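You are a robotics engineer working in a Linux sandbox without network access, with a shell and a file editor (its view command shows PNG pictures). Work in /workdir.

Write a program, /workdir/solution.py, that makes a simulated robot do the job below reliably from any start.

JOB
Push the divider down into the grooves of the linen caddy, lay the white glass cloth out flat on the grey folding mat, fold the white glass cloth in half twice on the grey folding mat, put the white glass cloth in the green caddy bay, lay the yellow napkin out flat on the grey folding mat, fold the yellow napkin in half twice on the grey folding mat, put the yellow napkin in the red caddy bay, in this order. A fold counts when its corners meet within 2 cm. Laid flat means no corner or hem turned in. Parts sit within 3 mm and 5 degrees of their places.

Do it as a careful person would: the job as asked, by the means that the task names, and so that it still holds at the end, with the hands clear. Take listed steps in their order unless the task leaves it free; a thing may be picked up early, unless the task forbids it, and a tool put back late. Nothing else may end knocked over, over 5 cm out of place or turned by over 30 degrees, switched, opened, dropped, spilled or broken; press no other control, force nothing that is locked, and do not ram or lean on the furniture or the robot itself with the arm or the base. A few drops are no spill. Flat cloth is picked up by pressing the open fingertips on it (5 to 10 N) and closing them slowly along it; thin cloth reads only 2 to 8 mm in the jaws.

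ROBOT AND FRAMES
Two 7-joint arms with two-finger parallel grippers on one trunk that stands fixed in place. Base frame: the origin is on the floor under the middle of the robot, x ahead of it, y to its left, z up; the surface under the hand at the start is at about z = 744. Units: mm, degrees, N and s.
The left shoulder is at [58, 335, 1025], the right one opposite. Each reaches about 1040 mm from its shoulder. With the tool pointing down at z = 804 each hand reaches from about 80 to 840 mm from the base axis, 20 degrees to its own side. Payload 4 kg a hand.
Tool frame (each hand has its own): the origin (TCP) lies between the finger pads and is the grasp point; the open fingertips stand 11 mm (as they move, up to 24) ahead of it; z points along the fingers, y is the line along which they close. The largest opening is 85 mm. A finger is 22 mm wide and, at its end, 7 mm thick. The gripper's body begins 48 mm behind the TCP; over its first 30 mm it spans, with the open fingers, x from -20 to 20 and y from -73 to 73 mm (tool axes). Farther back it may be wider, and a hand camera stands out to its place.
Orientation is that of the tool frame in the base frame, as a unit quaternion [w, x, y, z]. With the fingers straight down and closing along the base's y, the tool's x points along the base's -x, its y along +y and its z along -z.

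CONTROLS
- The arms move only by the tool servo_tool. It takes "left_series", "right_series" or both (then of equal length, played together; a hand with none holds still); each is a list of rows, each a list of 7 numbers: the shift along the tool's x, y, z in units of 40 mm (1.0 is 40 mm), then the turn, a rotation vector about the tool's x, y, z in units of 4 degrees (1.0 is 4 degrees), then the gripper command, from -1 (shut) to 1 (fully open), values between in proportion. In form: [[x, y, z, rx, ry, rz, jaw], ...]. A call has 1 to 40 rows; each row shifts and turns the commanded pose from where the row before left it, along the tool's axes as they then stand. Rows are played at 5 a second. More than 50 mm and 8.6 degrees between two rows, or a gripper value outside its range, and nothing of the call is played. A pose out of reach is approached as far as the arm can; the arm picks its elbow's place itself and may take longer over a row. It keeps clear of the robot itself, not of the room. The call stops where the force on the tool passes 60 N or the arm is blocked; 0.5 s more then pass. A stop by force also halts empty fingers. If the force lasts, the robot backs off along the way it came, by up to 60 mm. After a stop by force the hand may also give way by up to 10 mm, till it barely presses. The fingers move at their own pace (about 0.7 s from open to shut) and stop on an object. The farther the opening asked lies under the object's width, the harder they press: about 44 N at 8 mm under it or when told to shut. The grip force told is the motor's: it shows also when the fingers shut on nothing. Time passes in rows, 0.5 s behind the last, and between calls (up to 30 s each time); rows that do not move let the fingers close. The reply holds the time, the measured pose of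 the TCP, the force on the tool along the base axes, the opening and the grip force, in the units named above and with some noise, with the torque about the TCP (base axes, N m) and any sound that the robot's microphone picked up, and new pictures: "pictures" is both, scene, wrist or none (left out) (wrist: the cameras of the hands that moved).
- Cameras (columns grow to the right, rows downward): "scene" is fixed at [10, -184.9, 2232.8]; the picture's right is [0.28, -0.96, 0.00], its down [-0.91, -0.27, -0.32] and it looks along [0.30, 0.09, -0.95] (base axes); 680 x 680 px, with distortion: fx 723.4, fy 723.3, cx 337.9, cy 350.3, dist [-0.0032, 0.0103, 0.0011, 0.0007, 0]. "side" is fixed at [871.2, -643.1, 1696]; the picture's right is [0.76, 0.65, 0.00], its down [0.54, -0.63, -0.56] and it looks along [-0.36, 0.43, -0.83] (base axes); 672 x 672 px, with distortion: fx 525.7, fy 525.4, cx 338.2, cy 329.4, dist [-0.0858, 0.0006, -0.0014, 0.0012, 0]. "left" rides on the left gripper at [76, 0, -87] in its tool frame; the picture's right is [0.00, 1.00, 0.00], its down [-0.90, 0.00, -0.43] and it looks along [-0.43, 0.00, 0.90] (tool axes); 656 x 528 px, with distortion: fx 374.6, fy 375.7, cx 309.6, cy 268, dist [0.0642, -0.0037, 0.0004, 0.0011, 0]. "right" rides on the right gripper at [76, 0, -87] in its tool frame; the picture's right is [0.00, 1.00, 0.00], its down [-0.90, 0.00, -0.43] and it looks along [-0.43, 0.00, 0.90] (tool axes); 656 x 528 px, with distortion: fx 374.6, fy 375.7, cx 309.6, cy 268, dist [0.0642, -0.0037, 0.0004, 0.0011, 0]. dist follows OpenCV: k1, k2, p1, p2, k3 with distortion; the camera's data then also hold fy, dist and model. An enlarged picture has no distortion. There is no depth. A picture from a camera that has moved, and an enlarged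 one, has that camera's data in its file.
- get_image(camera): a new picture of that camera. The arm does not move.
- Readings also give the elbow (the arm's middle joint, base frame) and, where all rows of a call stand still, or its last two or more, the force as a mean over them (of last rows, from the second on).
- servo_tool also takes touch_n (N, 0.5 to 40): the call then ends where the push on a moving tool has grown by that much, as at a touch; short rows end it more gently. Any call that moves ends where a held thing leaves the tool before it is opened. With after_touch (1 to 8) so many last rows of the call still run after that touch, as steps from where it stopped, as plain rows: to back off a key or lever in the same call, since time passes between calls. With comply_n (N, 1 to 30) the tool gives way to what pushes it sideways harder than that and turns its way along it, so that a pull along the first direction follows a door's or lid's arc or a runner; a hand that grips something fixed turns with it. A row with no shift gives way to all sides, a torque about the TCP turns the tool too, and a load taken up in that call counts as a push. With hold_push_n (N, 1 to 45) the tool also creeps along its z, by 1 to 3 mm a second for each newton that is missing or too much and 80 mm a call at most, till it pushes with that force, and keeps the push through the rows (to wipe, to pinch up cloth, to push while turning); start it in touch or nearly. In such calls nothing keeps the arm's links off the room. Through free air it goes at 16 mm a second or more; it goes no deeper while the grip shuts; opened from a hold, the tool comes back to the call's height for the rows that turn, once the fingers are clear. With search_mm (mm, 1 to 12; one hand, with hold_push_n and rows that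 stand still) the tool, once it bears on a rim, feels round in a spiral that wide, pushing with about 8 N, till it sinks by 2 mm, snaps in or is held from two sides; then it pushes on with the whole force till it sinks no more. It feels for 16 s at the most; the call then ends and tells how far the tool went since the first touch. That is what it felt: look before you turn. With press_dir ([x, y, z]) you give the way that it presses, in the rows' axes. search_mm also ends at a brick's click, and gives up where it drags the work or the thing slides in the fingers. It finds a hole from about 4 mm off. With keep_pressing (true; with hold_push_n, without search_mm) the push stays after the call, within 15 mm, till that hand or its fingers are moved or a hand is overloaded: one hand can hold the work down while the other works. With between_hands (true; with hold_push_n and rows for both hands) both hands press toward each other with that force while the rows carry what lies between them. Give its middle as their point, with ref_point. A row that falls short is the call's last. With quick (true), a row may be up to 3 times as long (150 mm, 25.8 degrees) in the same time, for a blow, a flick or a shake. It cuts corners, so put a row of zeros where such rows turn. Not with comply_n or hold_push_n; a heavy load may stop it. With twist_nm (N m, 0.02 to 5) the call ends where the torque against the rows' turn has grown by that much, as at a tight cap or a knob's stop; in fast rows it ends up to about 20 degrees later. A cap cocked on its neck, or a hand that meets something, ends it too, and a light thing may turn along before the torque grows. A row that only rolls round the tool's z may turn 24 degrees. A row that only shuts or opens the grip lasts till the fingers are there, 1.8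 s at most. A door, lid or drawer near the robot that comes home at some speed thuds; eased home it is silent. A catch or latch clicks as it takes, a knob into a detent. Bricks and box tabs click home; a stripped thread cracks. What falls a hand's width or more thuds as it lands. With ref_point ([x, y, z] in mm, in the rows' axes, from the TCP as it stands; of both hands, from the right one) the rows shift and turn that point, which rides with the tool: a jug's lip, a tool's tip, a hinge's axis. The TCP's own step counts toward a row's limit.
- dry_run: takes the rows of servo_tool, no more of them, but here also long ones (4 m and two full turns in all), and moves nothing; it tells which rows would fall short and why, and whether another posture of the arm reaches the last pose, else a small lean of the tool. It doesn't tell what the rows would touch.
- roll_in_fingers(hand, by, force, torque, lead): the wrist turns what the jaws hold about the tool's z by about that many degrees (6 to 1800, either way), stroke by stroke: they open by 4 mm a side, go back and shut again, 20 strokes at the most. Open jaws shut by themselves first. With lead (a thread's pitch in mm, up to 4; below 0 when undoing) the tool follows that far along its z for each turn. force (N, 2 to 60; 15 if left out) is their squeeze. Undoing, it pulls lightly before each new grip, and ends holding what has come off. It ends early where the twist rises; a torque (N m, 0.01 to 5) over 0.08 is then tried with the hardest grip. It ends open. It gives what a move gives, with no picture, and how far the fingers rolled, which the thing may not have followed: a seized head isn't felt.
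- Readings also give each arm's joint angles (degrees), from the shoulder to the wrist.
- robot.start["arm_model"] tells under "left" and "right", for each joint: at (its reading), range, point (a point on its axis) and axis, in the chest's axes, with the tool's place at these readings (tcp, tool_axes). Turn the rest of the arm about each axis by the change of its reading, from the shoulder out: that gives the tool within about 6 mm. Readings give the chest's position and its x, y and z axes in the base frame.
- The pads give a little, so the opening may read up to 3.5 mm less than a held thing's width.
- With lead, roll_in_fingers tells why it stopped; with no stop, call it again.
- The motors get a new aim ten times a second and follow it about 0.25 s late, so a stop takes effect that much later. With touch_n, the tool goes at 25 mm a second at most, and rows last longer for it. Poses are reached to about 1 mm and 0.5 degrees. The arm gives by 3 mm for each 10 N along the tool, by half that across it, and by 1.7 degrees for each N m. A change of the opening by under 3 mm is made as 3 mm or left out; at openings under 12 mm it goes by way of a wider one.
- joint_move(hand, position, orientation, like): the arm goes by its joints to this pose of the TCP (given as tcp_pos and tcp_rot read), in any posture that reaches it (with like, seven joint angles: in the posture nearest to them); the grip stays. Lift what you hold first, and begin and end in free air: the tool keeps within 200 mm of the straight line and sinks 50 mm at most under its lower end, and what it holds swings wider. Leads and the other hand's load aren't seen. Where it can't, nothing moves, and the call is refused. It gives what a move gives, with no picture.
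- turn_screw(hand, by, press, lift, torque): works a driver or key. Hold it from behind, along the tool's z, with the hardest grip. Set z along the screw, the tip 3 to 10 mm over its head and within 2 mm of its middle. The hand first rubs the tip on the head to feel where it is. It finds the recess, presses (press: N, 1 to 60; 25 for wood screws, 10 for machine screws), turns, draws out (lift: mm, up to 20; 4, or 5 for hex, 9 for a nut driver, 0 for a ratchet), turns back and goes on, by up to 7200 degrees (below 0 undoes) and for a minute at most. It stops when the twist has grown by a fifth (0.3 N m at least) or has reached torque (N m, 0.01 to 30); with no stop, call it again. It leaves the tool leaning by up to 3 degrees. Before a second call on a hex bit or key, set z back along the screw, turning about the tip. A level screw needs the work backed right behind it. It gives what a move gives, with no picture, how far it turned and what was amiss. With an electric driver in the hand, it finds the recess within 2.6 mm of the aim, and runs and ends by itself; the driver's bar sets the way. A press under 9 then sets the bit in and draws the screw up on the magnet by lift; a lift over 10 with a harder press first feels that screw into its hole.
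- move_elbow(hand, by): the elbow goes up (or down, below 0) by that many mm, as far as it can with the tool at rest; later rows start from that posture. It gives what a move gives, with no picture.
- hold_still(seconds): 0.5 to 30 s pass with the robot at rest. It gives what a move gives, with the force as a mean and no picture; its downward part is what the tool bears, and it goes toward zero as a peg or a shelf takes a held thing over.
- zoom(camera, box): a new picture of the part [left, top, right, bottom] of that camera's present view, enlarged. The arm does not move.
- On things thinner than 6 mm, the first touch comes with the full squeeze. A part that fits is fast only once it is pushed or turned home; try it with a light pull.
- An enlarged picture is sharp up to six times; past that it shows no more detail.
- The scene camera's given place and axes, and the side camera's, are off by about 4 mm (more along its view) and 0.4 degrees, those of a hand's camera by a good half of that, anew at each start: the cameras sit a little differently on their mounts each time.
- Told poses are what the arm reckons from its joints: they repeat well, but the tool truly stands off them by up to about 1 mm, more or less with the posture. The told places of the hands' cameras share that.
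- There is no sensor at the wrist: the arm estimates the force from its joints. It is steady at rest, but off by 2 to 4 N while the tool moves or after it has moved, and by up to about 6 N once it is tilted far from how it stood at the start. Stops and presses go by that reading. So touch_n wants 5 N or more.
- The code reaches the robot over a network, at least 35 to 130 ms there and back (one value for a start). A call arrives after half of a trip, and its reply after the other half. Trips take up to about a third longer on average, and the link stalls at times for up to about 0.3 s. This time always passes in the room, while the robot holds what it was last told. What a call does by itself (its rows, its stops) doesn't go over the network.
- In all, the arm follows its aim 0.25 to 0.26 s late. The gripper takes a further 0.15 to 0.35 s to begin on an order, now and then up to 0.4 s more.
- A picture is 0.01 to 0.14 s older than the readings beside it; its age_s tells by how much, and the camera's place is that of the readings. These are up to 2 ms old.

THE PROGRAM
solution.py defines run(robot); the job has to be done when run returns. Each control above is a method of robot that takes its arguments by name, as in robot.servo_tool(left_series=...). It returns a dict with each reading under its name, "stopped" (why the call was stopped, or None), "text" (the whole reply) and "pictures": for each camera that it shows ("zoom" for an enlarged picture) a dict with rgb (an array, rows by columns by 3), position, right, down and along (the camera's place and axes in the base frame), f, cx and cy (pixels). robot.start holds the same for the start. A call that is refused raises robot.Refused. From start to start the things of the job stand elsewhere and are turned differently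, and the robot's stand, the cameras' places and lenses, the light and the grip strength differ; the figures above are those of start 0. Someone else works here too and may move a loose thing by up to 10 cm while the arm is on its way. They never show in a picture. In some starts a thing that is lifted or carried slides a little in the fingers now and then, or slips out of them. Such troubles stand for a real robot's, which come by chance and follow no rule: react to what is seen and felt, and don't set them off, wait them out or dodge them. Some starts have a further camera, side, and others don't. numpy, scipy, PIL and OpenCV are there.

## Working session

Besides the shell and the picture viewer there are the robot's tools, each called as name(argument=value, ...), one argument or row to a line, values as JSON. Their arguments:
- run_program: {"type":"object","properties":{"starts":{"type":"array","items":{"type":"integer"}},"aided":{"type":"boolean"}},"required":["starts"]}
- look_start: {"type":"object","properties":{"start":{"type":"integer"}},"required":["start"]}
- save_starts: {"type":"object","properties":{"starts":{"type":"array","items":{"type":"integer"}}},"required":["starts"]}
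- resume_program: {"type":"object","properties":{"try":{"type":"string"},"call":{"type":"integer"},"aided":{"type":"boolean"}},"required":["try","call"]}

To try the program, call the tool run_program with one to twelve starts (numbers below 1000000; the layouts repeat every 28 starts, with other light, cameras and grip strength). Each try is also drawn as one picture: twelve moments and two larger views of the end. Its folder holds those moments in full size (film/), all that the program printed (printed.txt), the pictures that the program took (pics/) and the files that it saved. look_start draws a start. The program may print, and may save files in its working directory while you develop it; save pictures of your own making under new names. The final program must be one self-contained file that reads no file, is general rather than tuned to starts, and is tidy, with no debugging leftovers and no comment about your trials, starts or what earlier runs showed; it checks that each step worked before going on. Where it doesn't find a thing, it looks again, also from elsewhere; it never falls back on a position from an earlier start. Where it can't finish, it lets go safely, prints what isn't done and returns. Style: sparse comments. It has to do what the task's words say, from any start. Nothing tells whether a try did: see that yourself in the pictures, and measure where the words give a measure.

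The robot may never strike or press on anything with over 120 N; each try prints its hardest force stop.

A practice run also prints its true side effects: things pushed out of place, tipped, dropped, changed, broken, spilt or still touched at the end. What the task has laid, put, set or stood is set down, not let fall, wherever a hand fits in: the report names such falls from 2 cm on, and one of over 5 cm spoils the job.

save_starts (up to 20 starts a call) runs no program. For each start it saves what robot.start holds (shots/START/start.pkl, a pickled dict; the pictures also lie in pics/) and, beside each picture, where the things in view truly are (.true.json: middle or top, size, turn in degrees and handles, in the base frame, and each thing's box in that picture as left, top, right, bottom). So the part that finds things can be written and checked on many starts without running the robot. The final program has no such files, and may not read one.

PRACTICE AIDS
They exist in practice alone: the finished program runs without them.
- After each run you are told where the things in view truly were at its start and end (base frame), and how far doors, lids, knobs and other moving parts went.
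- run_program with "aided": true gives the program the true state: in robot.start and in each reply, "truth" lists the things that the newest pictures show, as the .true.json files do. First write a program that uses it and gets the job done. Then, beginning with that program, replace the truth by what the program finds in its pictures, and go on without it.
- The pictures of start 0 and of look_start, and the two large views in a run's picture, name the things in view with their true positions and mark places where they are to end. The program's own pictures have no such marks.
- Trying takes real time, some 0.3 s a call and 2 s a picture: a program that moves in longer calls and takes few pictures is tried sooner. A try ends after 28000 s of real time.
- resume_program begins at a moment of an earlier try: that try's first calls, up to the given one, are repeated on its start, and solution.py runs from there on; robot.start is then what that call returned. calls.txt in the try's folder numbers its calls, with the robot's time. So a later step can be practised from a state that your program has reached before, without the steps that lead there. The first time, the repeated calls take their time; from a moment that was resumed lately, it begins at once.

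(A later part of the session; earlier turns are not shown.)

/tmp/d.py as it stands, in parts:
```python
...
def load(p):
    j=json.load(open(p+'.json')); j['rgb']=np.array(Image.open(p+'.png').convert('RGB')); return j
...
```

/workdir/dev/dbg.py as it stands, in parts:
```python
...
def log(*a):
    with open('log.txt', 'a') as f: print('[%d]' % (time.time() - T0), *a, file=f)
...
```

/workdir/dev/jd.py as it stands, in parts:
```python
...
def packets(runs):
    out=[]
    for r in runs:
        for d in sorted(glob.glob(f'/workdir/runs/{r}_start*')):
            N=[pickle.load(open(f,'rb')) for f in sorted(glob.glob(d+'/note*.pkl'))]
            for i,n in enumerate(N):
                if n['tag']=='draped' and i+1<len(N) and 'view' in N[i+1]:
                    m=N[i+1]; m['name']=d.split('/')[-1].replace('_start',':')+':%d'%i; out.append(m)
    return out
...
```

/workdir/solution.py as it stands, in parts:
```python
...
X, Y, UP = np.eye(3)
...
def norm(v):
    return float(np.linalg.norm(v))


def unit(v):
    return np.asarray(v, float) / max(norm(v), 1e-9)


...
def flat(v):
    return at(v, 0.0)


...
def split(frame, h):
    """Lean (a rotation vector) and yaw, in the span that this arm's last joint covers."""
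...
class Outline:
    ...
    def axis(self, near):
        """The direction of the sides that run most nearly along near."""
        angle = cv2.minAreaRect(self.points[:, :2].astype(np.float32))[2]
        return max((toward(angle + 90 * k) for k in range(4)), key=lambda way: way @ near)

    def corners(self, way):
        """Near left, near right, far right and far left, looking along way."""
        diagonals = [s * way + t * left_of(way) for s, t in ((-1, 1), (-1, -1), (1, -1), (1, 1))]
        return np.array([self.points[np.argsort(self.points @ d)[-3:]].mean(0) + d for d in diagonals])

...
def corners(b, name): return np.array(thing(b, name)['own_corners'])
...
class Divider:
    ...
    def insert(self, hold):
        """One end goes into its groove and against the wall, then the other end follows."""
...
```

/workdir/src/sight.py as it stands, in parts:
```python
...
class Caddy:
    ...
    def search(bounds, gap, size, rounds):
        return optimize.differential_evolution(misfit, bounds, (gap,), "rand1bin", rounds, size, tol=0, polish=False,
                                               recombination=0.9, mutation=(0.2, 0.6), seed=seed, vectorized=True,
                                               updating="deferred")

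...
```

```bash
cd /workdir; cat > dev/f6.sh <<'EOF'
#!/bin/bash
for d in $(ls -d /workdir/runs/$1_start* | sort -V); do [ -n "$2" ] && [[ ! " $2 " =~ " ${d##*_start} " ]] && continue; echo "== ${d##*_start} "; awk '/spots/{s=1} /hang s/{print; s=0; next} s&&/pinch|RETAKE|spots/{print; next} /VARIANT|TROUBLE|SPREAD|Error|NUDGE|SLIP|flat\?|REACH|judge|RETAKE|REDO/{print}' $d/log.txt | grep -vE "gate|down a|draped|gripped|released" | sed 's/^\[[0-9]*\] //; s/len.*t [0-9]*//; s/ at \[.*//; s/^white //; s/^yellow //; s/z \[.*//; s/VARIANT//' | tr -d ",':" | cut -c1-100; done
EOF
chmod +x dev/f6.sh; dev/f6.sh 057
```

```text
== 1 
 white {late 6}
flat? [344 279 363 273] 0.986 [105 102 95 101]
spots gapL [9 -2] gapR [-2 10]  [[118 2] [-14 2]]
  pinch [(6.1 8.9) (2.1 24.8)]
  RETAKE [left]
  pinch [(7.6 16.3) (2.1 24.6)]
  RETAKE [left]
  pinch [(3.6 24.7) (2.1 25.0)]
  hang s [-30 6 -6 -15] b [52 14 28 41] 
see a [-5 -5 2 8] b [20 -21 -4 5] SPREAD 41
judge 7.8 24.8 1.059
see a [-10 4 4 2] b [18 -23 -4 9] SPREAD 45
 yellow {late 10}
flat? [284 294 299 296] 0.949 [91 93 97 94]
spots gapL [12 -5] gapR [-1 5]  [[129 5] [-9 3]]
  pinch [(2.9 17.6) (1.5 24.6)]
  RETAKE [left]
  pinch [(2.5 24.5) (1.5 24.8)]
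  hang s [-17 -4 -6 -17] b [48 56 52 53] 
see a [5 -3 -5 3] b [-3 3 0 0] SPREAD 10
judge 2.7 2.0 0.949
see a [-27 7 8 11] b [0 0 0 0] SPREAD 46
== 3 
  SHORT {right [3 0 -13]} [([790 -39 856] [10 82 -43 2 13 87 81])] REACH
 white {late 10}
flat? [338 277 363 278] 0.987 [106 102 100 99]
flat? [351 272 357 278] 0.989 [108 102 104 97]
spots gapL [10 -14] gapR [-30 -4]  [[119 5] [-26 0]]
  pinch [(2.3 35.4) (6.3 21.1)]
  RETAKE [right]
  pinch [(2.3 35.7) (2.0 36.3)]
  hang s [-24 11 -8 -24] b [29 27 57 47] 
see a [8 -1 -15 9] b [-12 -16 21 8] SPREAD 41
judge 0.3 16.6 1.09
see a [6 0 -19 13] b [-4 -19 17 6] SPREAD 41
 yellow {late 6 shift 3 slide 3}
flat? [296 295 300 295] 0.961 [84 92 99 96]
spots gapL [14 -16] gapR [-33 -10]  [[133 6] [-16 5]]
  pinch [(1.7 35.8) (1.7 36.1)]
  hang s [-22 1 2 -22] b [39 23 67 51] 
see a [4 -1 -16 14] b [-4 -26 19 11] SPREAD 47
judge 11.6 13.4 1.057
see a [-3 1 -16 18] b [4 -26 13 9] SPREAD 43
== 4 
 white {late 6 shift 3 slide 3}
flat? [347 274 363 274] 0.983 [105 106 97 99]
spots gapL [11 -1] gapR [1 6]  [[118 1] [-13 1]]
  pinch [(2.0 42.5) (2.0 42.7)]
  hang s [-23 -7 -13 -18] b [45 45 46 41] 
see a [1 -5 0 3] b [5 0 -1 -4] SPREAD 10
judge 0.7 3.7 0.984
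see a [0 -4 -2 5] b [8 -2 -2 -4] SPREAD 13
 yellow {late 10 shift 2 slide 5}
flat? [286 293 298 293] 0.947 [97 92 97 93]
spots gapL [17 -21] gapR [-35 -11]  [[130 3] [-17 2]]
  pinch [(7.9 23.0) (1.5 42.6)]
  RETAKE [left]
  pinch [(2.4 42.8) (1.5 42.6)]
  hang s [-1 19 16 6] b [44 25 66 53] 
see a [13 -18 -15 20] b [-5 -19 16 7] SPREAD 45
judge 15.7 6.2 1.104
see a [-5 -5 -2 12] b [4 -26 11 10] SPREAD 39
== 6 
 white {late 10 shift 2 slide 5}
flat? [340 277 364 276] 0.98 [106 106 97 95]
flat? [356 273 348 273] 0.982 [103 104 99 101]
spots gapL [17 -16] gapR [-33 -9]  [[119 1] [-22 -2]]
  pinch [(4.8 3.5) (2.4 26.1)]
  RETAKE [left]
  pinch [(5.3 19.7) (2.4 25.8)]
  RETAKE [left]
  pinch [(4.8 6.0) (2.4 26.2)]
  hang s [-4 10 10 -1] b [23 11 57 28] 
see a [4 -5 -5 7] b [-14 -11 27 -3] SPREAD 42
judge 1.5 31.3 1.117
see a [2 -3 -8 9] b [-7 -13 24 -4] SPREAD 38
 yellow {late 6}
flat? [282 288 299 293] 0.915 [93 97 93 94]
flat? [294 297 282 290] 0.949 [90 92 102 98]
spots gapL [5 9] gapR [16 14]  [[129 5] [-9 2]]
  pinch [(1.7 25.9) (1.7 25.8)]
  hang s [-16 -22 66 19] b [46 62 -115 -69] 
judge 10.4 62.8 1.283
== 12 
 white {late 6 shift 3 slide 3}
flat? [330 281 361 279] 0.964 [92 99 102 102]
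flat? [356 273 345 275] 0.972 [88 104 101 101]
spots gapL [11 -6] gapR [-32 -3]  [[120 2] [-23 0]]
  pinch [(3.2 28.9) (2.0 28.5)]
  RETAKE [left]
  pinch [(6.4 10.7) (2.0 29.0)]
  RETAKE [left]
  pinch [(7.6 22.9) (2.0 28.9)]
  hang s [-29 31 -7 -21] b [34 0 55 54] 
see a [-17 7 5 5] b [2 -39 18 19] SPREAD 59
judge -2.0 21.1 1.145
see a [-24 9 8 6] b [-2 -30 15 16] SPREAD 46
 yellow {late 10 shift 2 slide 5}
flat? [284 295 299 294] 0.947 [92 97 92 95]
spots gapL [16 -19] gapR [-35 -12]  [[130 3] [-18 3]]
  pinch [(2.0 28.5) (1.6 28.9)]
  hang s [-14 1 1 -10] b [50 32 63 52] 
see a [8 -9 -17 19] b [0 -18 16 2] SPREAD 38
judge 11.3 11.4 1.058
see a [-4 0 -17 21] b [6 -22 11 5] SPREAD 39
== 14 
 white {late 6}
flat? [342 278 363 272] 0.983 [107 97 102 98]
spots gapL [9 -3] gapR [1 8]  [[117 1] [-14 1]]
  pinch [(2.1 33.5) (2.1 32.9)]
  hang s [-20 -1 -5 -17] b [46 47 45 31] 
see a [1 -4 1 2] b [6 2 1 -9] SPREAD 15
judge 1.9 5.5 0.988
see a [-1 -3 0 5] b [8 0 -1 -8] SPREAD 17
 yellow {late 10}
flat? [275 293 286 287] 0.874 [84 93 96 103]
flat? [288 296 288 283] 0.906 [89 94 90 105]
flat? [280 294 294 288] 0.925 [100 98 90 104]
flat? [289 299 294 287] 0.94 [97 101 89 93]
spots gapL [12 -8] gapR [-7 -3]  [[126 3] [-11 3]]
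  pinch [(2.7 32.9) (1.7 32.4)]
  hang s [-17 7 5 -16] b [37 49 60 47] 
see a [20 -17 -15 11] b [-1 -4 5 0] SPREAD 37
judge 15.2 -2.7 1.008
see a [10 -12 -12 13] b [9 -6 2 -6] SPREAD 27
== 16 
 white {late 10 shift 2 slide 5}
flat? [348 272 362 276] 0.983 [97 102 99 104]
spots gapL [14 2] gapR [2 8]  [[119 3] [-12 3]]
  pinch [(1.9 30.6) (1.9 30.6)]
  hang s [-18 7 2 -15] b [38 50 47 43] 
see a [5 -8 -1 4] b [0 0 -2 2] SPREAD 14
judge 2.8 7.4 1.011
see a [2 -4 -1 3] b [7 -4 -4 1] SPREAD 13
 yellow {late 6}
flat? [291 296 300 294] 0.953 [88 92 101 93]
spots gapL [-1 4] gapR [1 13]  [[130 3] [-12 5]]
  pinch [(2.7 30.9) (1.5 30.6)]
  hang s [-52 -1 -13 -20] b [43 32 54 67] 
see a [2 -6 1 3] b [2 -17 1 15] SPREAD 33
judge -0.6 14.4 1.038
see a [-6 -2 4 4] b [5 -18 0 13] SPREAD 32
== 17 
 white {late 6}
flat? [347 273 364 270] 0.982 [109 108 94 102]
spots gapL [3 -4] gapR [0 9]  [[120 4] [-11 5]]
  pinch [(5.6 6.0) (2.0 35.8)]
  RETAKE [left]
  pinch [(3.2 35.8) (2.0 35.8)]
  RETAKE [left]
  pinch [(3.2 36.0) (2.0 35.6)]
  hang s [-21 -2 -7 -17] b [41 55 50 39] 
see a [1 -5 2 1] b [-4 8 4 -7] SPREAD 17
judge 2.8 11.9 1.025
  RETAKE [right]
see a [-28 5 10 12] b [15 1 0 -16] SPREAD 51
 yellow {late 10}
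flat? [291 297 300 294] 0.957 [94 96 99 94]
spots gapL [12 -8] gapR [-1 4]  [[130 3] [-7 2]]
  pinch [(1.6 35.9) (1.6 35.7)]
  hang s [-28 -9 -11 -27] b [58 54 53 69] 
see a [2 -3 -2 2] b [7 -6 -12 11] SPREAD 23
judge -4.3 12.7 0.989
see a [-4 0 2 2] b [14 -10 -13 9] SPREAD 27
== 18 
  SHORT {right [1 -1 -28]} [([790 82 840] [19 83 -42 5 15 74 79])] REACH
 white {late 10}
flat? [340 277 364 271] 0.978 [111 103 95 95]
flat? [356 271 337 273] 0.959 [107 100 110 102]
flat? [345 274 354 274] 0.978 [103 102 110 102]
spots gapL [-1 4] gapR [4 11]  [[117 1] [-17 0]]
  pinch [(2.0 41.9) (2.0 41.9)]
  hang s [-40 5 4 -31] b [15 43 45 36] 
see a [9 -22 7 7] b [-24 12 13 -1] SPREAD 48
see a [9 -22 7 7] b [-24 12 13 -1] SPREAD 48
judge 5.0 20.4 1.084
see a [-2 -14 9 8] b [-8 9 7 -9] SPREAD 39
 yellow {late 6 shift 3 slide 3}
flat? [289 296 298 298] 0.956 [93 92 97 92]
spots gapL [12 -17] gapR [-33 -9]  [[132 4] [-17 2]]
  pinch [(7.2 23.6) (1.5 42.1)]
  RETAKE [left]
  pinch [(4.0 41.7) (1.5 41.7)]
  RETAKE [left]
  pinch [(2.5 41.4) (1.5 42.6)]
  hang s [-20 9 -1 -15] b [30 34 69 54] 
see a [18 -23 -15 19] b [-14 -8 19 4] SPREAD 47
judge 14.3 14.4 1.114
see a [10 -23 -3 17] b [-2 -5 15 -8] SPREAD 42
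== 19 
 white {late 10}
flat? [344 279 365 276] 0.995 [102 100 99 95]
spots gapL [2 0] gapR [2 12]  [[118 2] [-16 1]]
  pinch [(4.8 2.9) (2.0 32.4)]
  RETAKE [left]
  pinch [(3.2 31.3) (2.0 31.6)]
  RETAKE [left]
  pinch [(3.2 31.8) (2.0 31.6)]
  hang s [-16 -2 -10 -16] b [42 24 36 38] 
see a [3 -6 2 1] b [5 -11 2 4] SPREAD 19
judge 3.2 8.2 1.011
see a [-4 1 1 2] b [11 -16 1 3] SPREAD 27
 yellow {late 6 shift 3 slide 3}
flat? [283 297 299 292] 0.948 [96 96 97 96]
spots gapL [15 -16] gapR [-34 -13]  [[129 4] [-18 5]]
  pinch [(2.4 31.3) (1.5 31.7)]
  hang s [-28 1 -2 -10] b [38 29 65 52] 
see a [11 -17 -14 20] b [-5 -16 14 6] SPREAD 43
judge 16.7 11.6 1.095
see a [-5 -4 -2 10] b [6 -23 9 8] SPREAD 34
== 20 
 white {late 6 shift 3 slide 3}
flat? [344 278 364 275] 0.994 [105 101 103 95]
spots gapL [8 -1] gapR [1 7]  [[117 2] [-16 2]]
  pinch [(3.1 43.8) (1.9 43.5)]
  RETAKE [left]
  pinch [(2.4 43.9) (1.9 43.8)]
  hang s [-12 8 3 1] b [43 53 50 36] 
see a [-1 -1 4 -2] b [-1 7 4 -9] SPREAD 17
judge 3.3 11.7 1.043
  RETAKE [right]
see a [-15 9 4 1] b [10 5 4 -18] SPREAD 32
 yellow {late 10 shift 2 slide 5}
flat? [293 300 300 294] 0.965 [92 95 92 95]
spots gapL [16 -1] gapR [0 3]  [[129 5] [-9 3]]
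  pinch [(1.6 43.3) (1.6 43.6)]
  hang s [-25 -8 -10 -22] b [67 54 53 63] 
see a [6 -5 -2 2] b [10 -5 -9 4] SPREAD 21
judge 2.2 10.1 0.968
see a [-1 -2 0 2] b [16 -6 -11 2] SPREAD 27
== 21 
 white {late 10 shift 2 slide 5}
flat? [351 276 364 273] 0.996 [107 106 99 104]
spots gapL [5 0] gapR [4 10]  [[118 3] [-14 2]]
  pinch [(2.0 23.7) (2.4 23.7)]
  hang s [-17 -1 -9 -16] b [46 47 48 43] 
see a [4 -8 0 4] b [2 -1 -1 0] SPREAD 13
judge 2.5 7.3 1.018
see a [0 -4 -1 4] b [7 -3 -2 -1] SPREAD 11
 yellow {late 6}
flat? [279 295 300 295] 0.947 [94 93 97 93]
flat? [296 293 279 291] 0.944 [95 91 102 94]
flat? [283 292 294 293] 0.95 [92 92 97 99]
spots gapL [9 -20] gapR [-36 -13]  [[125 5] [-21 6]]
  pinch [(2.4 23.8) (1.6 23.1)]
  hang s [-53 5 -10 -22] b [18 16 65 52] 
see a [20 -21 -16 17] b [-18 -22 26 14] SPREAD 56
judge 11.6 4.2 1.069
see a [9 -24 -5 21] b [2 -17 15 0] SPREAD 48
```

```bash
cd /workdir && cat > dev/f1d.py <<'EOF'
import sys,glob,pickle,re; sys.path.insert(0,'/workdir')
from solution import *
class O(Outline):
    def __init__(s,p): s.points=p.astype(float); s.cell=2.25; s.area=len(p)*2.25
rows=[]
for r in sys.argv[1:]:
    for d in sorted(glob.glob(f'/workdir/runs/{r}_start*')):
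        N=[pickle.load(open(f,'rb')) for f in sorted(glob.glob(d+'/note*.pkl'))]
        V={m[0]:eval(m[1]) for m in re.findall(r'VARIANT (white|yellow) (\{.*\})',open(d+'/log.txt').read())}
        for i,n in enumerate(N[:-2]):
            m=N[i+1]
            if n['tag']=='see' and m['tag']=='see' and norm(n['C'][0]-n['C'][3])>200 and norm(m['C'][0]-m['C'][3])<70 and n['colour']==m['colour'] and len(N)>i+3 and N[i+3]['tag']=='spots':
                half={'white':140,'yellow':151}[n['colour']]; sh=V.get(n['colour'],{}).get('shift',0)
                o=O(n['points']); nl,nr,fr,fl=o.corners(o.axis(X)); C=n['C']
                L=fl+unit(nl-fl)*(half-6+sh); R=fr+unit(nr-fr)*(half+2+sh)
                oL=(L-(C[0]+C[3])/2)@unit(flat(C[0]-C[3])); oR=(R-(C[1]+C[2])/2)@unit(flat(C[1]-C[2]))
                mL=((nl+fl)/2-(C[0]+C[3])/2)@unit(flat(C[0]-C[3])); mR=((nr+fr)/2-(C[1]+C[2])/2)@unit(flat(C[1]-C[2]))
                def gaps(D):
                    v=unit(flat(D[1]+D[2]-D[0]-D[3])); M=np.array([np.cross(UP,v),v]).T; return (D[3]-D[0])@M,(D[2]-D[1])@M
                gL,gR=gaps(m['C']); hL,hR=gaps(N[i+3]['C'])
                rows.append((n['colour'],oR,'%s %-9s %2d oL %5.1f oR %5.1f | mid err %4.1f %4.1f | sides %3.0f %3.0f | L %4.0f %4.0f R %4.0f %4.0f | after L %4.0f %4.0f R %4.0f %4.0f'%(n['colour'][0],d.split('/')[-1].replace('_start',':'),i,oL,oR,mL,mR,norm(C[0]-C[3]),norm(C[1]-C[2]),*gL,*gR,*hL,*hR)))
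for r in sorted(rows): print(r[2])
EOF
python3 dev/f1d.py 052 054 056 057
```

```text
w 052:6      4 oL  -3.8 oR  -1.0 | mid err -0.5 -1.3 | sides 272 279 | L   -1   12 R    4   14 | after L    1    8 R    2   15
w 056:179    1 oL  -7.7 oR  -0.4 | mid err -2.3 -2.3 | sides 279 280 | L    7   11 R    4    9 | after L   10   -2 R   -1    9
w 052:3      3 oL  -4.2 oR  -0.0 | mid err -0.8 -1.8 | sides 272 276 | L   -4    4 R    4   11 | after L    0   -1 R    1   12
w 056:235    1 oL  -5.4 oR   0.9 | mid err -1.5 -1.0 | sides 279 280 | L    8   13 R    6   12 | after L   12    1 R    2   12
w 057:1      3 oL  -3.3 oR   1.0 | mid err -0.8 -1.6 | sides 271 276 | L    2    7 R    1   14 | after L    9   -2 R   -2   10
w 057:19     3 oL  -3.8 oR   1.5 | mid err  0.3 -1.1 | sides 273 276 | L   -6    8 R    4   15 | after L    2    0 R    2   12
w 056:207    1 oL  -4.0 oR   1.9 | mid err  0.7 -0.1 | sides 279 280 | L    5   11 R    5   10 | after L   14    1 R    1    7
w 056:11     1 oL  -3.9 oR   1.9 | mid err  0.7 -0.0 | sides 279 280 | L    5   12 R    5   12 | after L    9    1 R    1   14
w 056:67     1 oL  -6.8 oR   1.9 | mid err -1.5 -0.5 | sides 279 280 | L    6   10 R    3    9 | after L    9   -1 R   -0    9
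w 056:319    1 oL  -6.9 oR   2.0 | mid err -1.8 -0.5 | sides 279 280 | L    5    8 R    5    8 | after L    8   -1 R    2    8
w 054:2      3 oL  -2.6 oR   2.0 | mid err  0.6 -0.4 | sides 271 276 | L    1    4 R    2   12 | after L    7   -2 R    1   10
w 056:95     1 oL  -5.7 oR   2.1 | mid err -1.6  0.1 | sides 279 280 | L    5   13 R    7   11 | after L    9    1 R    2   13
w 057:14     3 oL  -3.4 oR   2.3 | mid err -1.2 -0.7 | sides 269 275 | L    4    5 R    3   12 | after L    9   -3 R    1    8
w 054:25     3 oL  -5.6 oR   2.3 | mid err -1.1 -1.7 | sides 273 272 | L   -5   11 R    3   15 | after L   -3    5 R    1   16
w 054:10     3 oL  -2.7 oR   2.4 | mid err  0.9 -2.4 | sides 272 271 | L    3    6 R    6   13 | after L    8   -1 R    3    9
w 054:23     4 oL  -6.3 oR   2.5 | mid err -2.0 -0.0 | sides 273 277 | L    9    8 R    1   11 | after L   17   -1 R    0    6
w 054:9      3 oL  -1.3 oR   2.8 | mid err  1.9 -0.5 | sides 270 275 | L    2    6 R    6   13 | after L    6   -2 R    3   11
w 052:16     1 oL  -3.1 oR   2.9 | mid err -0.8 -1.8 | sides 270 272 | L    2    6 R    7   14 | after L    6    1 R    3   12
w 052:14     3 oL  -4.7 oR   3.1 | mid err -1.5 -0.8 | sides 271 274 | L    6   11 R    3   15 | after L    7    7 R    2   11
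w 056:151    1 oL  -4.7 oR   3.2 | mid err  0.2  0.7 | sides 279 280 | L    7   11 R    4   10 | after L   10    1 R    2   10
w 056:123    1 oL  -5.4 oR   3.4 | mid err -0.1  1.5 | sides 279 280 | L    5   10 R    3   10 | after L   11    2 R    0    7
w 054:15     4 oL   0.3 oR   3.5 | mid err  1.8  1.5 | sides 269 277 | L    2    4 R    3   12 | after L    8   -5 R    1    8
w 057:17     3 oL  -2.1 oR   3.9 | mid err -1.3 -1.5 | sides 267 269 | L   -2    3 R    3   13 | after L    3   -4 R   -0    9
w 054:13     3 oL  -3.1 oR   4.5 | mid err  1.1  0.5 | sides 274 275 | L   -5    6 R    5   14 | after L    5   -3 R    2   10
w 056:123    9 oL  -3.2 oR   4.5 | mid err  0.6  0.5 | sides 274 271 | L    4   11 R    2   12 | after L   13    2 R   -1    7
w 054:4      2 oL  -2.0 oR   4.6 | mid err -0.9 -0.1 | sides 268 272 | L    4    3 R    2   11 | after L   12   -4 R   -0    6
w 056:291    1 oL  -3.2 oR   4.6 | mid err  1.6  2.2 | sides 279 280 | L    7   12 R    4   10 | after L   16    1 R    0    7
w 056:263    1 oL  -2.4 oR   4.9 | mid err  2.2  2.5 | sides 279 280 | L   -2   14 R    6   13 | after L    1    3 R   -0   17
w 052:12     3 oL  -5.7 oR   5.6 | mid err -0.5  0.8 | sides 276 271 | L    6    9 R    3   12 | after L    8    4 R    0   10
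w 054:7      3 oL  -4.7 oR   5.6 | mid err -0.7  0.3 | sides 274 270 | L    4    7 R    2   12 | after L    8    1 R    2   11
w 057:18     4 oL  -3.4 oR   5.6 | mid err -0.6  0.6 | sides 271 272 | L   -4   10 R    4   13 | after L   -1    4 R    4   11
w 057:3      4 oL  -6.1 oR   6.0 | mid err -1.1 -0.1 | sides 275 270 | L    5   -5 R  -28    0 | after L   10  -14 R  -30   -4
w 054:8      3 oL  -2.2 oR   6.2 | mid err -0.7 -0.6 | sides 268 266 | L    7    9 R    5   14 | after L   11    2 R    1   11
w 052:18     2 oL  -4.2 oR   6.2 | mid err -1.7  1.4 | sides 271 272 | L    3    5 R    3   14 | after L    4    1 R    1   13
w 057:20     3 oL   0.3 oR   6.5 | mid err  0.8  0.5 | sides 271 273 | L    2    4 R    2   13 | after L    8   -1 R    1    7
w 057:21     4 oL  -1.0 oR   6.5 | mid err -0.4  0.5 | sides 270 272 | L    2    6 R    5   13 | after L    5    0 R    4   10
w 056:95    10 oL  -4.1 oR   6.5 | mid err -0.6  1.0 | sides 271 271 | L    4    6 R    2    7 | after L    8   -3 R    1    9
w 054:5      3 oL  -0.9 oR   6.9 | mid err  2.3  1.7 | sides 272 271 | L    2    8 R    6   13 | after L   13   -3 R    3    9
w 057:6      4 oL  -1.0 oR   7.1 | mid err -0.3 -0.3 | sides 270 271 | L    7   -7 R  -32   -5 | after L   17  -16 R  -33   -9
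w 057:16     1 oL  -4.0 oR   7.2 | mid err -2.3 -0.8 | sides 274 269 | L    6   10 R    5   13 | after L   14    2 R    2    8
w 056:207   10 oL  -2.5 oR   7.3 | mid err  0.9  0.9 | sides 272 267 | L    9   10 R    3   16 | after L   18    1 R    0   11
w 057:4      2 oL   0.1 oR   8.5 | mid err -0.1  0.6 | sides 272 272 | L    4    5 R    3   11 | after L   11   -1 R    1    6
w 056:291    9 oL  -0.1 oR   9.1 | mid err -0.1  0.9 | sides 264 264 | L   12   12 R    3   11 | after L   22    5 R    0    6
w 057:12     4 oL  -1.0 oR   9.8 | mid err -0.6  1.3 | sides 273 272 | L    7    1 R  -31    1 | after L   11   -6 R  -32   -3
y 057:14    21 oL  -0.6 oR   2.9 | mid err -2.3 -0.9 | sides 288 299 | L    9   -1 R   -3   -1 | after L   12   -8 R   -7   -3
y 057:17    17 oL  -3.6 oR   3.0 | mid err -1.7 -1.5 | sides 297 299 | L    8    2 R    4    6 | after L   12   -8 R   -1    4
y 057:16    15 oL  -3.5 oR   3.0 | mid err -1.5 -2.0 | sides 296 298 | L   -6   11 R    5   13 | after L   -1    4 R    1   13
y 054:2     18 oL  -4.4 oR   3.1 | mid err -0.9 -0.6 | sides 298 300 | L   11    7 R    5    6 | after L   16   -2 R    1    5
y 057:6     20 oL  -1.4 oR   3.4 | mid err -1.6 -1.1 | sides 292 300 | L    5   17 R   19   15 | after L    5    9 R   16   14
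y 052:16    15 oL  -4.0 oR   3.4 | mid err -1.3 -1.8 | sides 298 299 | L    6    3 R    2    6 | after L    9   -4 R   -2    5
y 057:1     15 oL  -4.3 oR   3.7 | mid err -1.5 -2.2 | sides 297 297 | L    8    3 R    3    6 | after L   12   -5 R   -1    5
y 054:4     17 oL  -5.0 oR   4.0 | mid err -1.4 -0.2 | sides 301 299 | L    5    0 R    5    8 | after L    8   -7 R    0    6
y 052:6     18 oL  -5.1 oR   4.2 | mid err -1.9 -0.9 | sides 299 298 | L   12    2 R    4    8 | after L   14   -5 R    0    7
y 052:14    16 oL  -4.2 oR   4.3 | mid err -1.5 -1.0 | sides 298 298 | L   10    2 R    1    6 | after L   12   -6 R   -2    5
y 052:18    17 oL  -3.6 oR   4.8 | mid err -1.6 -0.5 | sides 296 296 | L    5    2 R   -1    6 | after L    8   -5 R   -5    6
y 052:3     17 oL  -3.0 oR   4.8 | mid err -1.5 -1.3 | sides 296 296 | L    9    0 R    4    6 | after L   14   -9 R   -1    4
y 057:20    17 oL  -0.9 oR   5.1 | mid err -0.9  0.1 | sides 296 301 | L    8    6 R    4    7 | after L   16   -1 R    0    3
y 057:21    21 oL  -2.4 oR   6.0 | mid err -1.1 -0.9 | sides 294 294 | L    9  -13 R  -32  -11 | after L    9  -20 R  -36  -13
y 054:4     27 oL   0.4 oR   6.5 | mid err -0.4  0.6 | sides 291 295 | L   11    3 R   -2    7 | after L   14   -5 R   -4    3
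y 057:3     18 oL  -0.4 oR   6.6 | mid err -1.1 -1.3 | sides 295 298 | L    9  -10 R  -30   -7 | after L   14  -16 R  -33  -10
y 057:19    17 oL   0.3 oR   6.7 | mid err -1.7 -1.0 | sides 295 299 | L   13  -11 R  -32   -7 | after L   15  -16 R  -34  -13
y 052:12    17 oL  -3.7 oR   6.7 | mid err -1.7  0.9 | sides 297 296 | L   -1    6 R    3   10 | after L    2   -2 R   -1   10
y 057:12    18 oL  -1.2 oR   7.8 | mid err -1.1  0.1 | sides 295 297 | L   12  -14 R  -32   -7 | after L   16  -19 R  -35  -12
y 057:4     16 oL  -1.9 oR   8.1 | mid err -2.4 -0.5 | sides 296 297 | L   12  -14 R  -32   -7 | after L   17  -21 R  -35  -11
y 057:18    20 oL  -3.0 oR   8.5 | mid err -1.9  0.3 | sides 300 299 | L    8  -11 R  -30   -6 | after L   12  -17 R  -33   -9
```

```bash
cd /workdir && cat dev/np.py; grep -B3 -A1 "  hang \[" runs/057_start18/log.txt | cut -c1-150 | head -40; python3 - <<'EOF'
import glob,re
for r in ('052','054','056','057'):
    for d in sorted(glob.glob(f'/workdir/runs/{r}_start*')):
        L=open(d+'/log.txt').read().splitlines()
        for i,l in enumerate(L[:-1]):
            if re.search(r'  hang \[\(.*\)\]$',l) and 'gapL' in L[i+1]:
                p=[x for x in L[i-4:i] if '  pinch' in x or '  shut' in x][-1]
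                print(d.split('/')[-1][:3],d.split('start')[-1],re.sub(r'.*(white|yellow) see (gapL.*) len.*',r'\1 \2',L[i+1]),re.findall(r'\(([\d.]+),',p),re.findall(r'\(([\d.]+),',l))
EOF
```

```text
# np.py COLS SIZE half run:start:i,j ... rectified note views -> pics/m.png
import sys,glob,pickle; sys.path.insert(0,'/workdir')
from solution import *
from PIL import Image, ImageDraw
cols,size,half=int(sys.argv[1]),int(sys.argv[2]),float(sys.argv[3]); tiles=[]
for a in sys.argv[4:]:
    run,s,ix=a.split(':')
    N=[pickle.load(open(f,'rb')) for f in sorted(glob.glob(f'/workdir/runs/{run}_start{s}/note*.pkl'))]
    N=[n for n in N if 'view' in n]
    for i in ([int(i) for i in ix.split(',')] if ix else range(len(N))):
        if not -len(N)<=i<len(N): continue
        n=N[i]; v=View(n['view']['picture'],n['view']['mount'],n['view']['grey']); c=np.array(n['t']['centre'],float); z=float(n['points'][0,2]) if len(n['points']) else 745
        st=2*half/size; G=grid(c,(half,half),z,st)[::-1,::-1]
        px=v.pixels(G).astype(np.float32); im=cv2.remap(np.asarray(n['view']['picture']['rgb']),px[...,0],px[...,1],cv2.INTER_CUBIC).astype(float)
        im=np.clip(im*235/np.percentile(im,99.5),0,255).astype(np.uint8)
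        I_=Image.fromarray(im[:size,:size]); d=ImageDraw.Draw(I_)
        for k,p in enumerate(n['C']):
            x,y=(c[1]+half-p[1])/st,(c[0]+half-p[0])/st; d.ellipse([x-2,y-2,x+2,y+2],fill=['red','lime','cyan','magenta'][k])
        d.text((3,3),f'{s}:{i}',fill='red'); tiles.append(I_)
M=Image.new('RGB',(cols*size,-(-len(tiles)//cols)*size))
for k,t in enumerate(tiles): M.paste(t,(k%cols*size,k//cols*size))
M.save('/workdir/pics/m.png')
[181] white see [[-151, 589, -3], [-197, 232, -3], [61, 182, 3], [125, 536, -3]] 758.0 1.0 err ([[1, -3], [-1, 3], [0, -1], [-3, 0]], np.True_) t 107
[221]   shut [(2.5, 10.1), (2.8, 8.0)]
[233]   pinch [(2.0, 41.7), (2.5, 41.4)]
[269]   hang [(2.0, 41.8), (2.5, 41.8)] [[-14, 143, 271], [-8, -139, 269], [36, -184, 72], [29, 171, 69]]
[327] white see [[-146, 157, 1], [-145, -181, 1], [129, -195, 1], [124, 166, 1]] 754.0 1.0 err ([[1, 4], [-2, 2], [0, -1], [2, 2]], np.True_) t 150
[327] flat? [340, 277, 364, 271] 0.978 [111, 103, 95, 95]
[363]   shut [(2.8, 7.6), (2.8, 10.0)]
[377]   pinch [(2.5, 41.3), (2.5, 42.0)]
[399]   hang [(2.5, 41.7), (2.5, 41.9)] [[-17, 182, 72], [-20, -160, 71], [14, -143, 276], [11, 141, 268]]
[456] white see [[-125, 173, 1], [-122, -180, 1], [145, -174, 1], [146, 161, 1]] 761.0 0.98 err ([[0, 2], [-2, 0], [2, -2], [2, 0]], np.True_) t 191
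[456] flat? [356, 271, 337, 273] 0.959 [107, 100, 110, 102]
[499]   shut [(3.2, 4.8), (3.5, 5.5)]
[511]   pinch [(2.5, 41.5), (2.5, 42.1)]
[536]   hang [(2.5, 42.3), (2.5, 41.8)] [[-17, 131, 278], [-8, -141, 269], [21, -178, 73], [20, 165, 74]]
[594] white see [[-151, 161, 1], [-145, -181, 1], [127, -186, 1], [120, 168, 1]] 753.0 0.99 err ([[-1, 2], [-2, 0], [0, 0], [2, 0]], np.True_) t 232
[594] flat? [345, 274, 354, 274] 0.978 [103, 102, 110, 102]
[649]   shut [(3.2, 6.5), (2.5, 41.9)]
[664]   pinch [(2.5, 41.8), (2.5, 41.8)]
[688]   hang [(2.5, 41.6), (2.0, 41.9)]
[736] white see gapL [-4, 10] gapR [4, 13] len 351 354 [[-38, -181, 3], [-119, 164, 1]] 762.0 0.53 t 270 
--
[1201] yellow see [[-120, 527, -3], [-161, 229, -3], [140, 184, 1], [179, 481, -2]] 747.0 1.0 err ([[1, 0], [0, 3], [-3, 2], [-1, 0]], np.True_) t 406
[1242]   shut [(2.0, 41.9), (2.5, 5.7)]
[1255]   pinch [(2.0, 42.1), (2.0, 42.0)]
[1291]   hang [(2.0, 41.8), (2.0, 41.8)] [[-13, 111, 290], [-8, -107, 292], [5, -151, 66], [29, 146, 72]]
[1350] yellow see [[-157, 150, 1], [-163, -142, 1], [135, -160, 1], [143, 140, 2]] 751.0 1.0 err ([[3, 0], [1, 3], [-2, 1], [1, -1]], np.True_) t 452
[1350] flat? [289, 296, 298, 298] 0.956 [93, 92, 97, 92]
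[1387]   shut [(2.0, 41.4), (2.8, 3.9)]
[1400]   pinch [(2.0, 41.5), (2.0, 41.3)]
[1427]   hang [(2.0, 41.6), (2.0, 41.8)]
[1472] yellow see gapL [8, -11] gapR [-30, -6] len 298 302 [[-70, -158, 1], [-132, 138, 1]] 759.0 0.55 t 491 
052 12 white gapL [6, 9] gapR [3, 12] ['2.8', '2.8'] ['2.8', '2.8']
052 12 yellow gapL [-1, 6] gapR [3, 10] ['3.2', '2.8'] ['2.4', '2.4']
052 14 white gapL [6, 11] gapR [3, 15] ['3.1', '2.7'] ['2.7', '2.7']
052 14 yellow gapL [10, 2] gapR [1, 6] ['2.7', '2.7'] ['2.1', '2.3']
052 16 white gapL [2, 6] gapR [7, 14] ['2.7', '2.3'] ['2.7', '2.3']
052 16 yellow gapL [6, 3] gapR [2, 6] ['2.3', '2.3'] ['2.3', '2.3']
052 18 white gapL [3, 5] gapR [3, 14] ['3.2', '2.8'] ['2.8', '2.8']
052 18 yellow gapL [5, 2] gapR [-1, 6] ['2.5', '2.5'] ['2.0', '2.0']
052 3 white gapL [-4, 4] gapR [4, 11] ['2.6', '2.6'] ['2.6', '2.6']
052 3 yellow gapL [9, 0] gapR [4, 6] ['2.0', '2.6'] ['2.0', '2.0']
052 6 white gapL [-1, 12] gapR [4, 14] ['2.4', '3.6'] ['2.4', '2.4']
052 6 yellow gapL [12, 2] gapR [4, 8] ['4.3', '3.6'] ['1.9', '1.9']
054 10 white gapL [3, 6] gapR [6, 13] ['2.3', '2.3'] ['2.3', '2.3']
054 13 white gapL [-5, 6] gapR [5, 14] ['2.5', '2.5'] ['2.5', '2.5']
054 15 white gapL [2, 4] gapR [3, 12] ['2.4', '2.4'] ['2.4', '2.4']
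054 2 white gapL [1, 4] gapR [2, 12] ['2.3', '2.3'] ['2.3', '2.3']
054 2 yellow gapL [11, 7] gapR [5, 6] ['2.1', '2.1'] ['2.1', '2.1']
054 23 white gapL [9, 8] gapR [1, 11] ['2.4', '2.4'] ['2.4', '2.4']
054 25 white gapL [-5, 11] gapR [3, 15] ['2.5', '2.5'] ['2.5', '2.5']
054 4 white gapL [4, 3] gapR [2, 11] ['2.4', '2.4'] ['2.4', '2.4']
054 4 yellow gapL [5, 0] gapR [5, 8] ['2.0', '1.5'] ['2.0', '1.5']
054 4 yellow gapL [11, 3] gapR [-2, 7] ['2.0', '2.0'] ['2.0', '2.0']
054 5 white gapL [2, 8] gapR [6, 13] ['2.4', '2.4'] ['2.4', '2.4']
054 7 white gapL [4, 7] gapR [2, 12] ['2.3', '2.3'] ['2.3', '2.3']
054 8 white gapL [7, 9] gapR [5, 14] ['2.4', '2.4'] ['2.4', '2.4']
054 9 white gapL [2, 6] gapR [6, 13] ['2.5', '2.5'] ['2.5', '2.5']
056 123 white gapL [4, 11] gapR [2, 12] ['2.4', '2.4'] ['2.4', '2.4']
056 207 white gapL [9, 10] gapR [3, 16] ['2.4', '1.9'] ['2.4', '1.9']
056 291 white gapL [12, 12] gapR [3, 11] ['2.3', '2.3'] ['2.3', '2.3']
056 95 white gapL [4, 6] gapR [2, 7] ['2.4', '2.4'] ['2.4', '2.4']
057 1 white gapL [2, 7] gapR [1, 14] ['2.5', '2.5'] ['2.5', '2.5']
057 1 yellow gapL [8, 3] gapR [3, 6] ['2.1', '2.1'] ['2.1', '2.1']
057 12 white gapL [7, 1] gapR [-31, 1] ['2.4', '2.4'] ['2.4', '2.4']
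057 12 yellow gapL [12, -14] gapR [-32, -7] ['2.0', '2.0'] ['2.0', '2.0']
057 14 white gapL [4, 5] gapR [3, 12] ['2.3', '2.3'] ['2.3', '2.3']
057 14 yellow gapL [9, -1] gapR [-3, -1] ['2.1', '2.1'] ['2.1', '2.1']
057 16 white gapL [6, 10] gapR [5, 13] ['2.3', '2.3'] ['2.3', '2.3']
057 16 yellow gapL [-6, 11] gapR [5, 13] ['1.9', '1.9'] ['1.9', '1.9']
057 17 white gapL [-2, 3] gapR [3, 13] ['1.6', '2.4'] ['1.6', '2.4']
057 17 yellow gapL [8, 2] gapR [4, 6] ['2.0', '2.0'] ['2.0', '2.0']
057 18 white gapL [-4, 10] gapR [4, 13] ['2.5', '2.5'] ['2.5', '2.0']
057 18 yellow gapL [8, -11] gapR [-30, -6] ['2.0', '2.0'] ['2.0', '2.0']
057 19 white gapL [-6, 8] gapR [4, 15] ['2.4', '2.4'] ['2.4', '2.4']
057 19 yellow gapL [13, -11] gapR [-32, -7] ['2.0', '2.0'] ['2.0', '2.0']
057 20 white gapL [2, 4] gapR [2, 13] ['2.4', '2.4'] ['2.4', '2.4']
057 20 yellow gapL [8, 6] gapR [4, 7] ['1.9', '1.9'] ['1.9', '1.9']
057 21 white gapL [2, 6] gapR [5, 13] ['2.4', '2.4'] ['2.4', '2.4']
057 21 yellow gapL [9, -13] gapR [-32, -11] ['2.0', '2.0'] ['2.0', '2.0']
057 3 white gapL [5, -5] gapR [-28, 0] ['2.3', '2.6'] ['2.3', '2.0']
057 3 yellow gapL [9, -10] gapR [-30, -7] ['2.0', '2.0'] ['2.0', '2.0']
057 4 white gapL [4, 5] gapR [3, 11] ['2.4', '2.4'] ['2.4', '2.4']
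057 4 yellow gapL [12, -14] gapR [-32, -7] ['2.0', '2.0'] ['2.0', '2.0']
057 6 white gapL [7, -7] gapR [-32, -5] ['2.4', '1.9'] ['2.4', '1.9']
057 6 yellow gapL [5, 17] gapR [19, 15] ['1.9', '1.9'] ['1.9', '1.9']
```

```bash
cd /workdir && python3 dev/np.py 4 480 215 057:18:3,4,5,6 057:19:2,3,4,5 057:16:1,2,3,4 057:4:1,2,3,4
```

```text
(no output)
```

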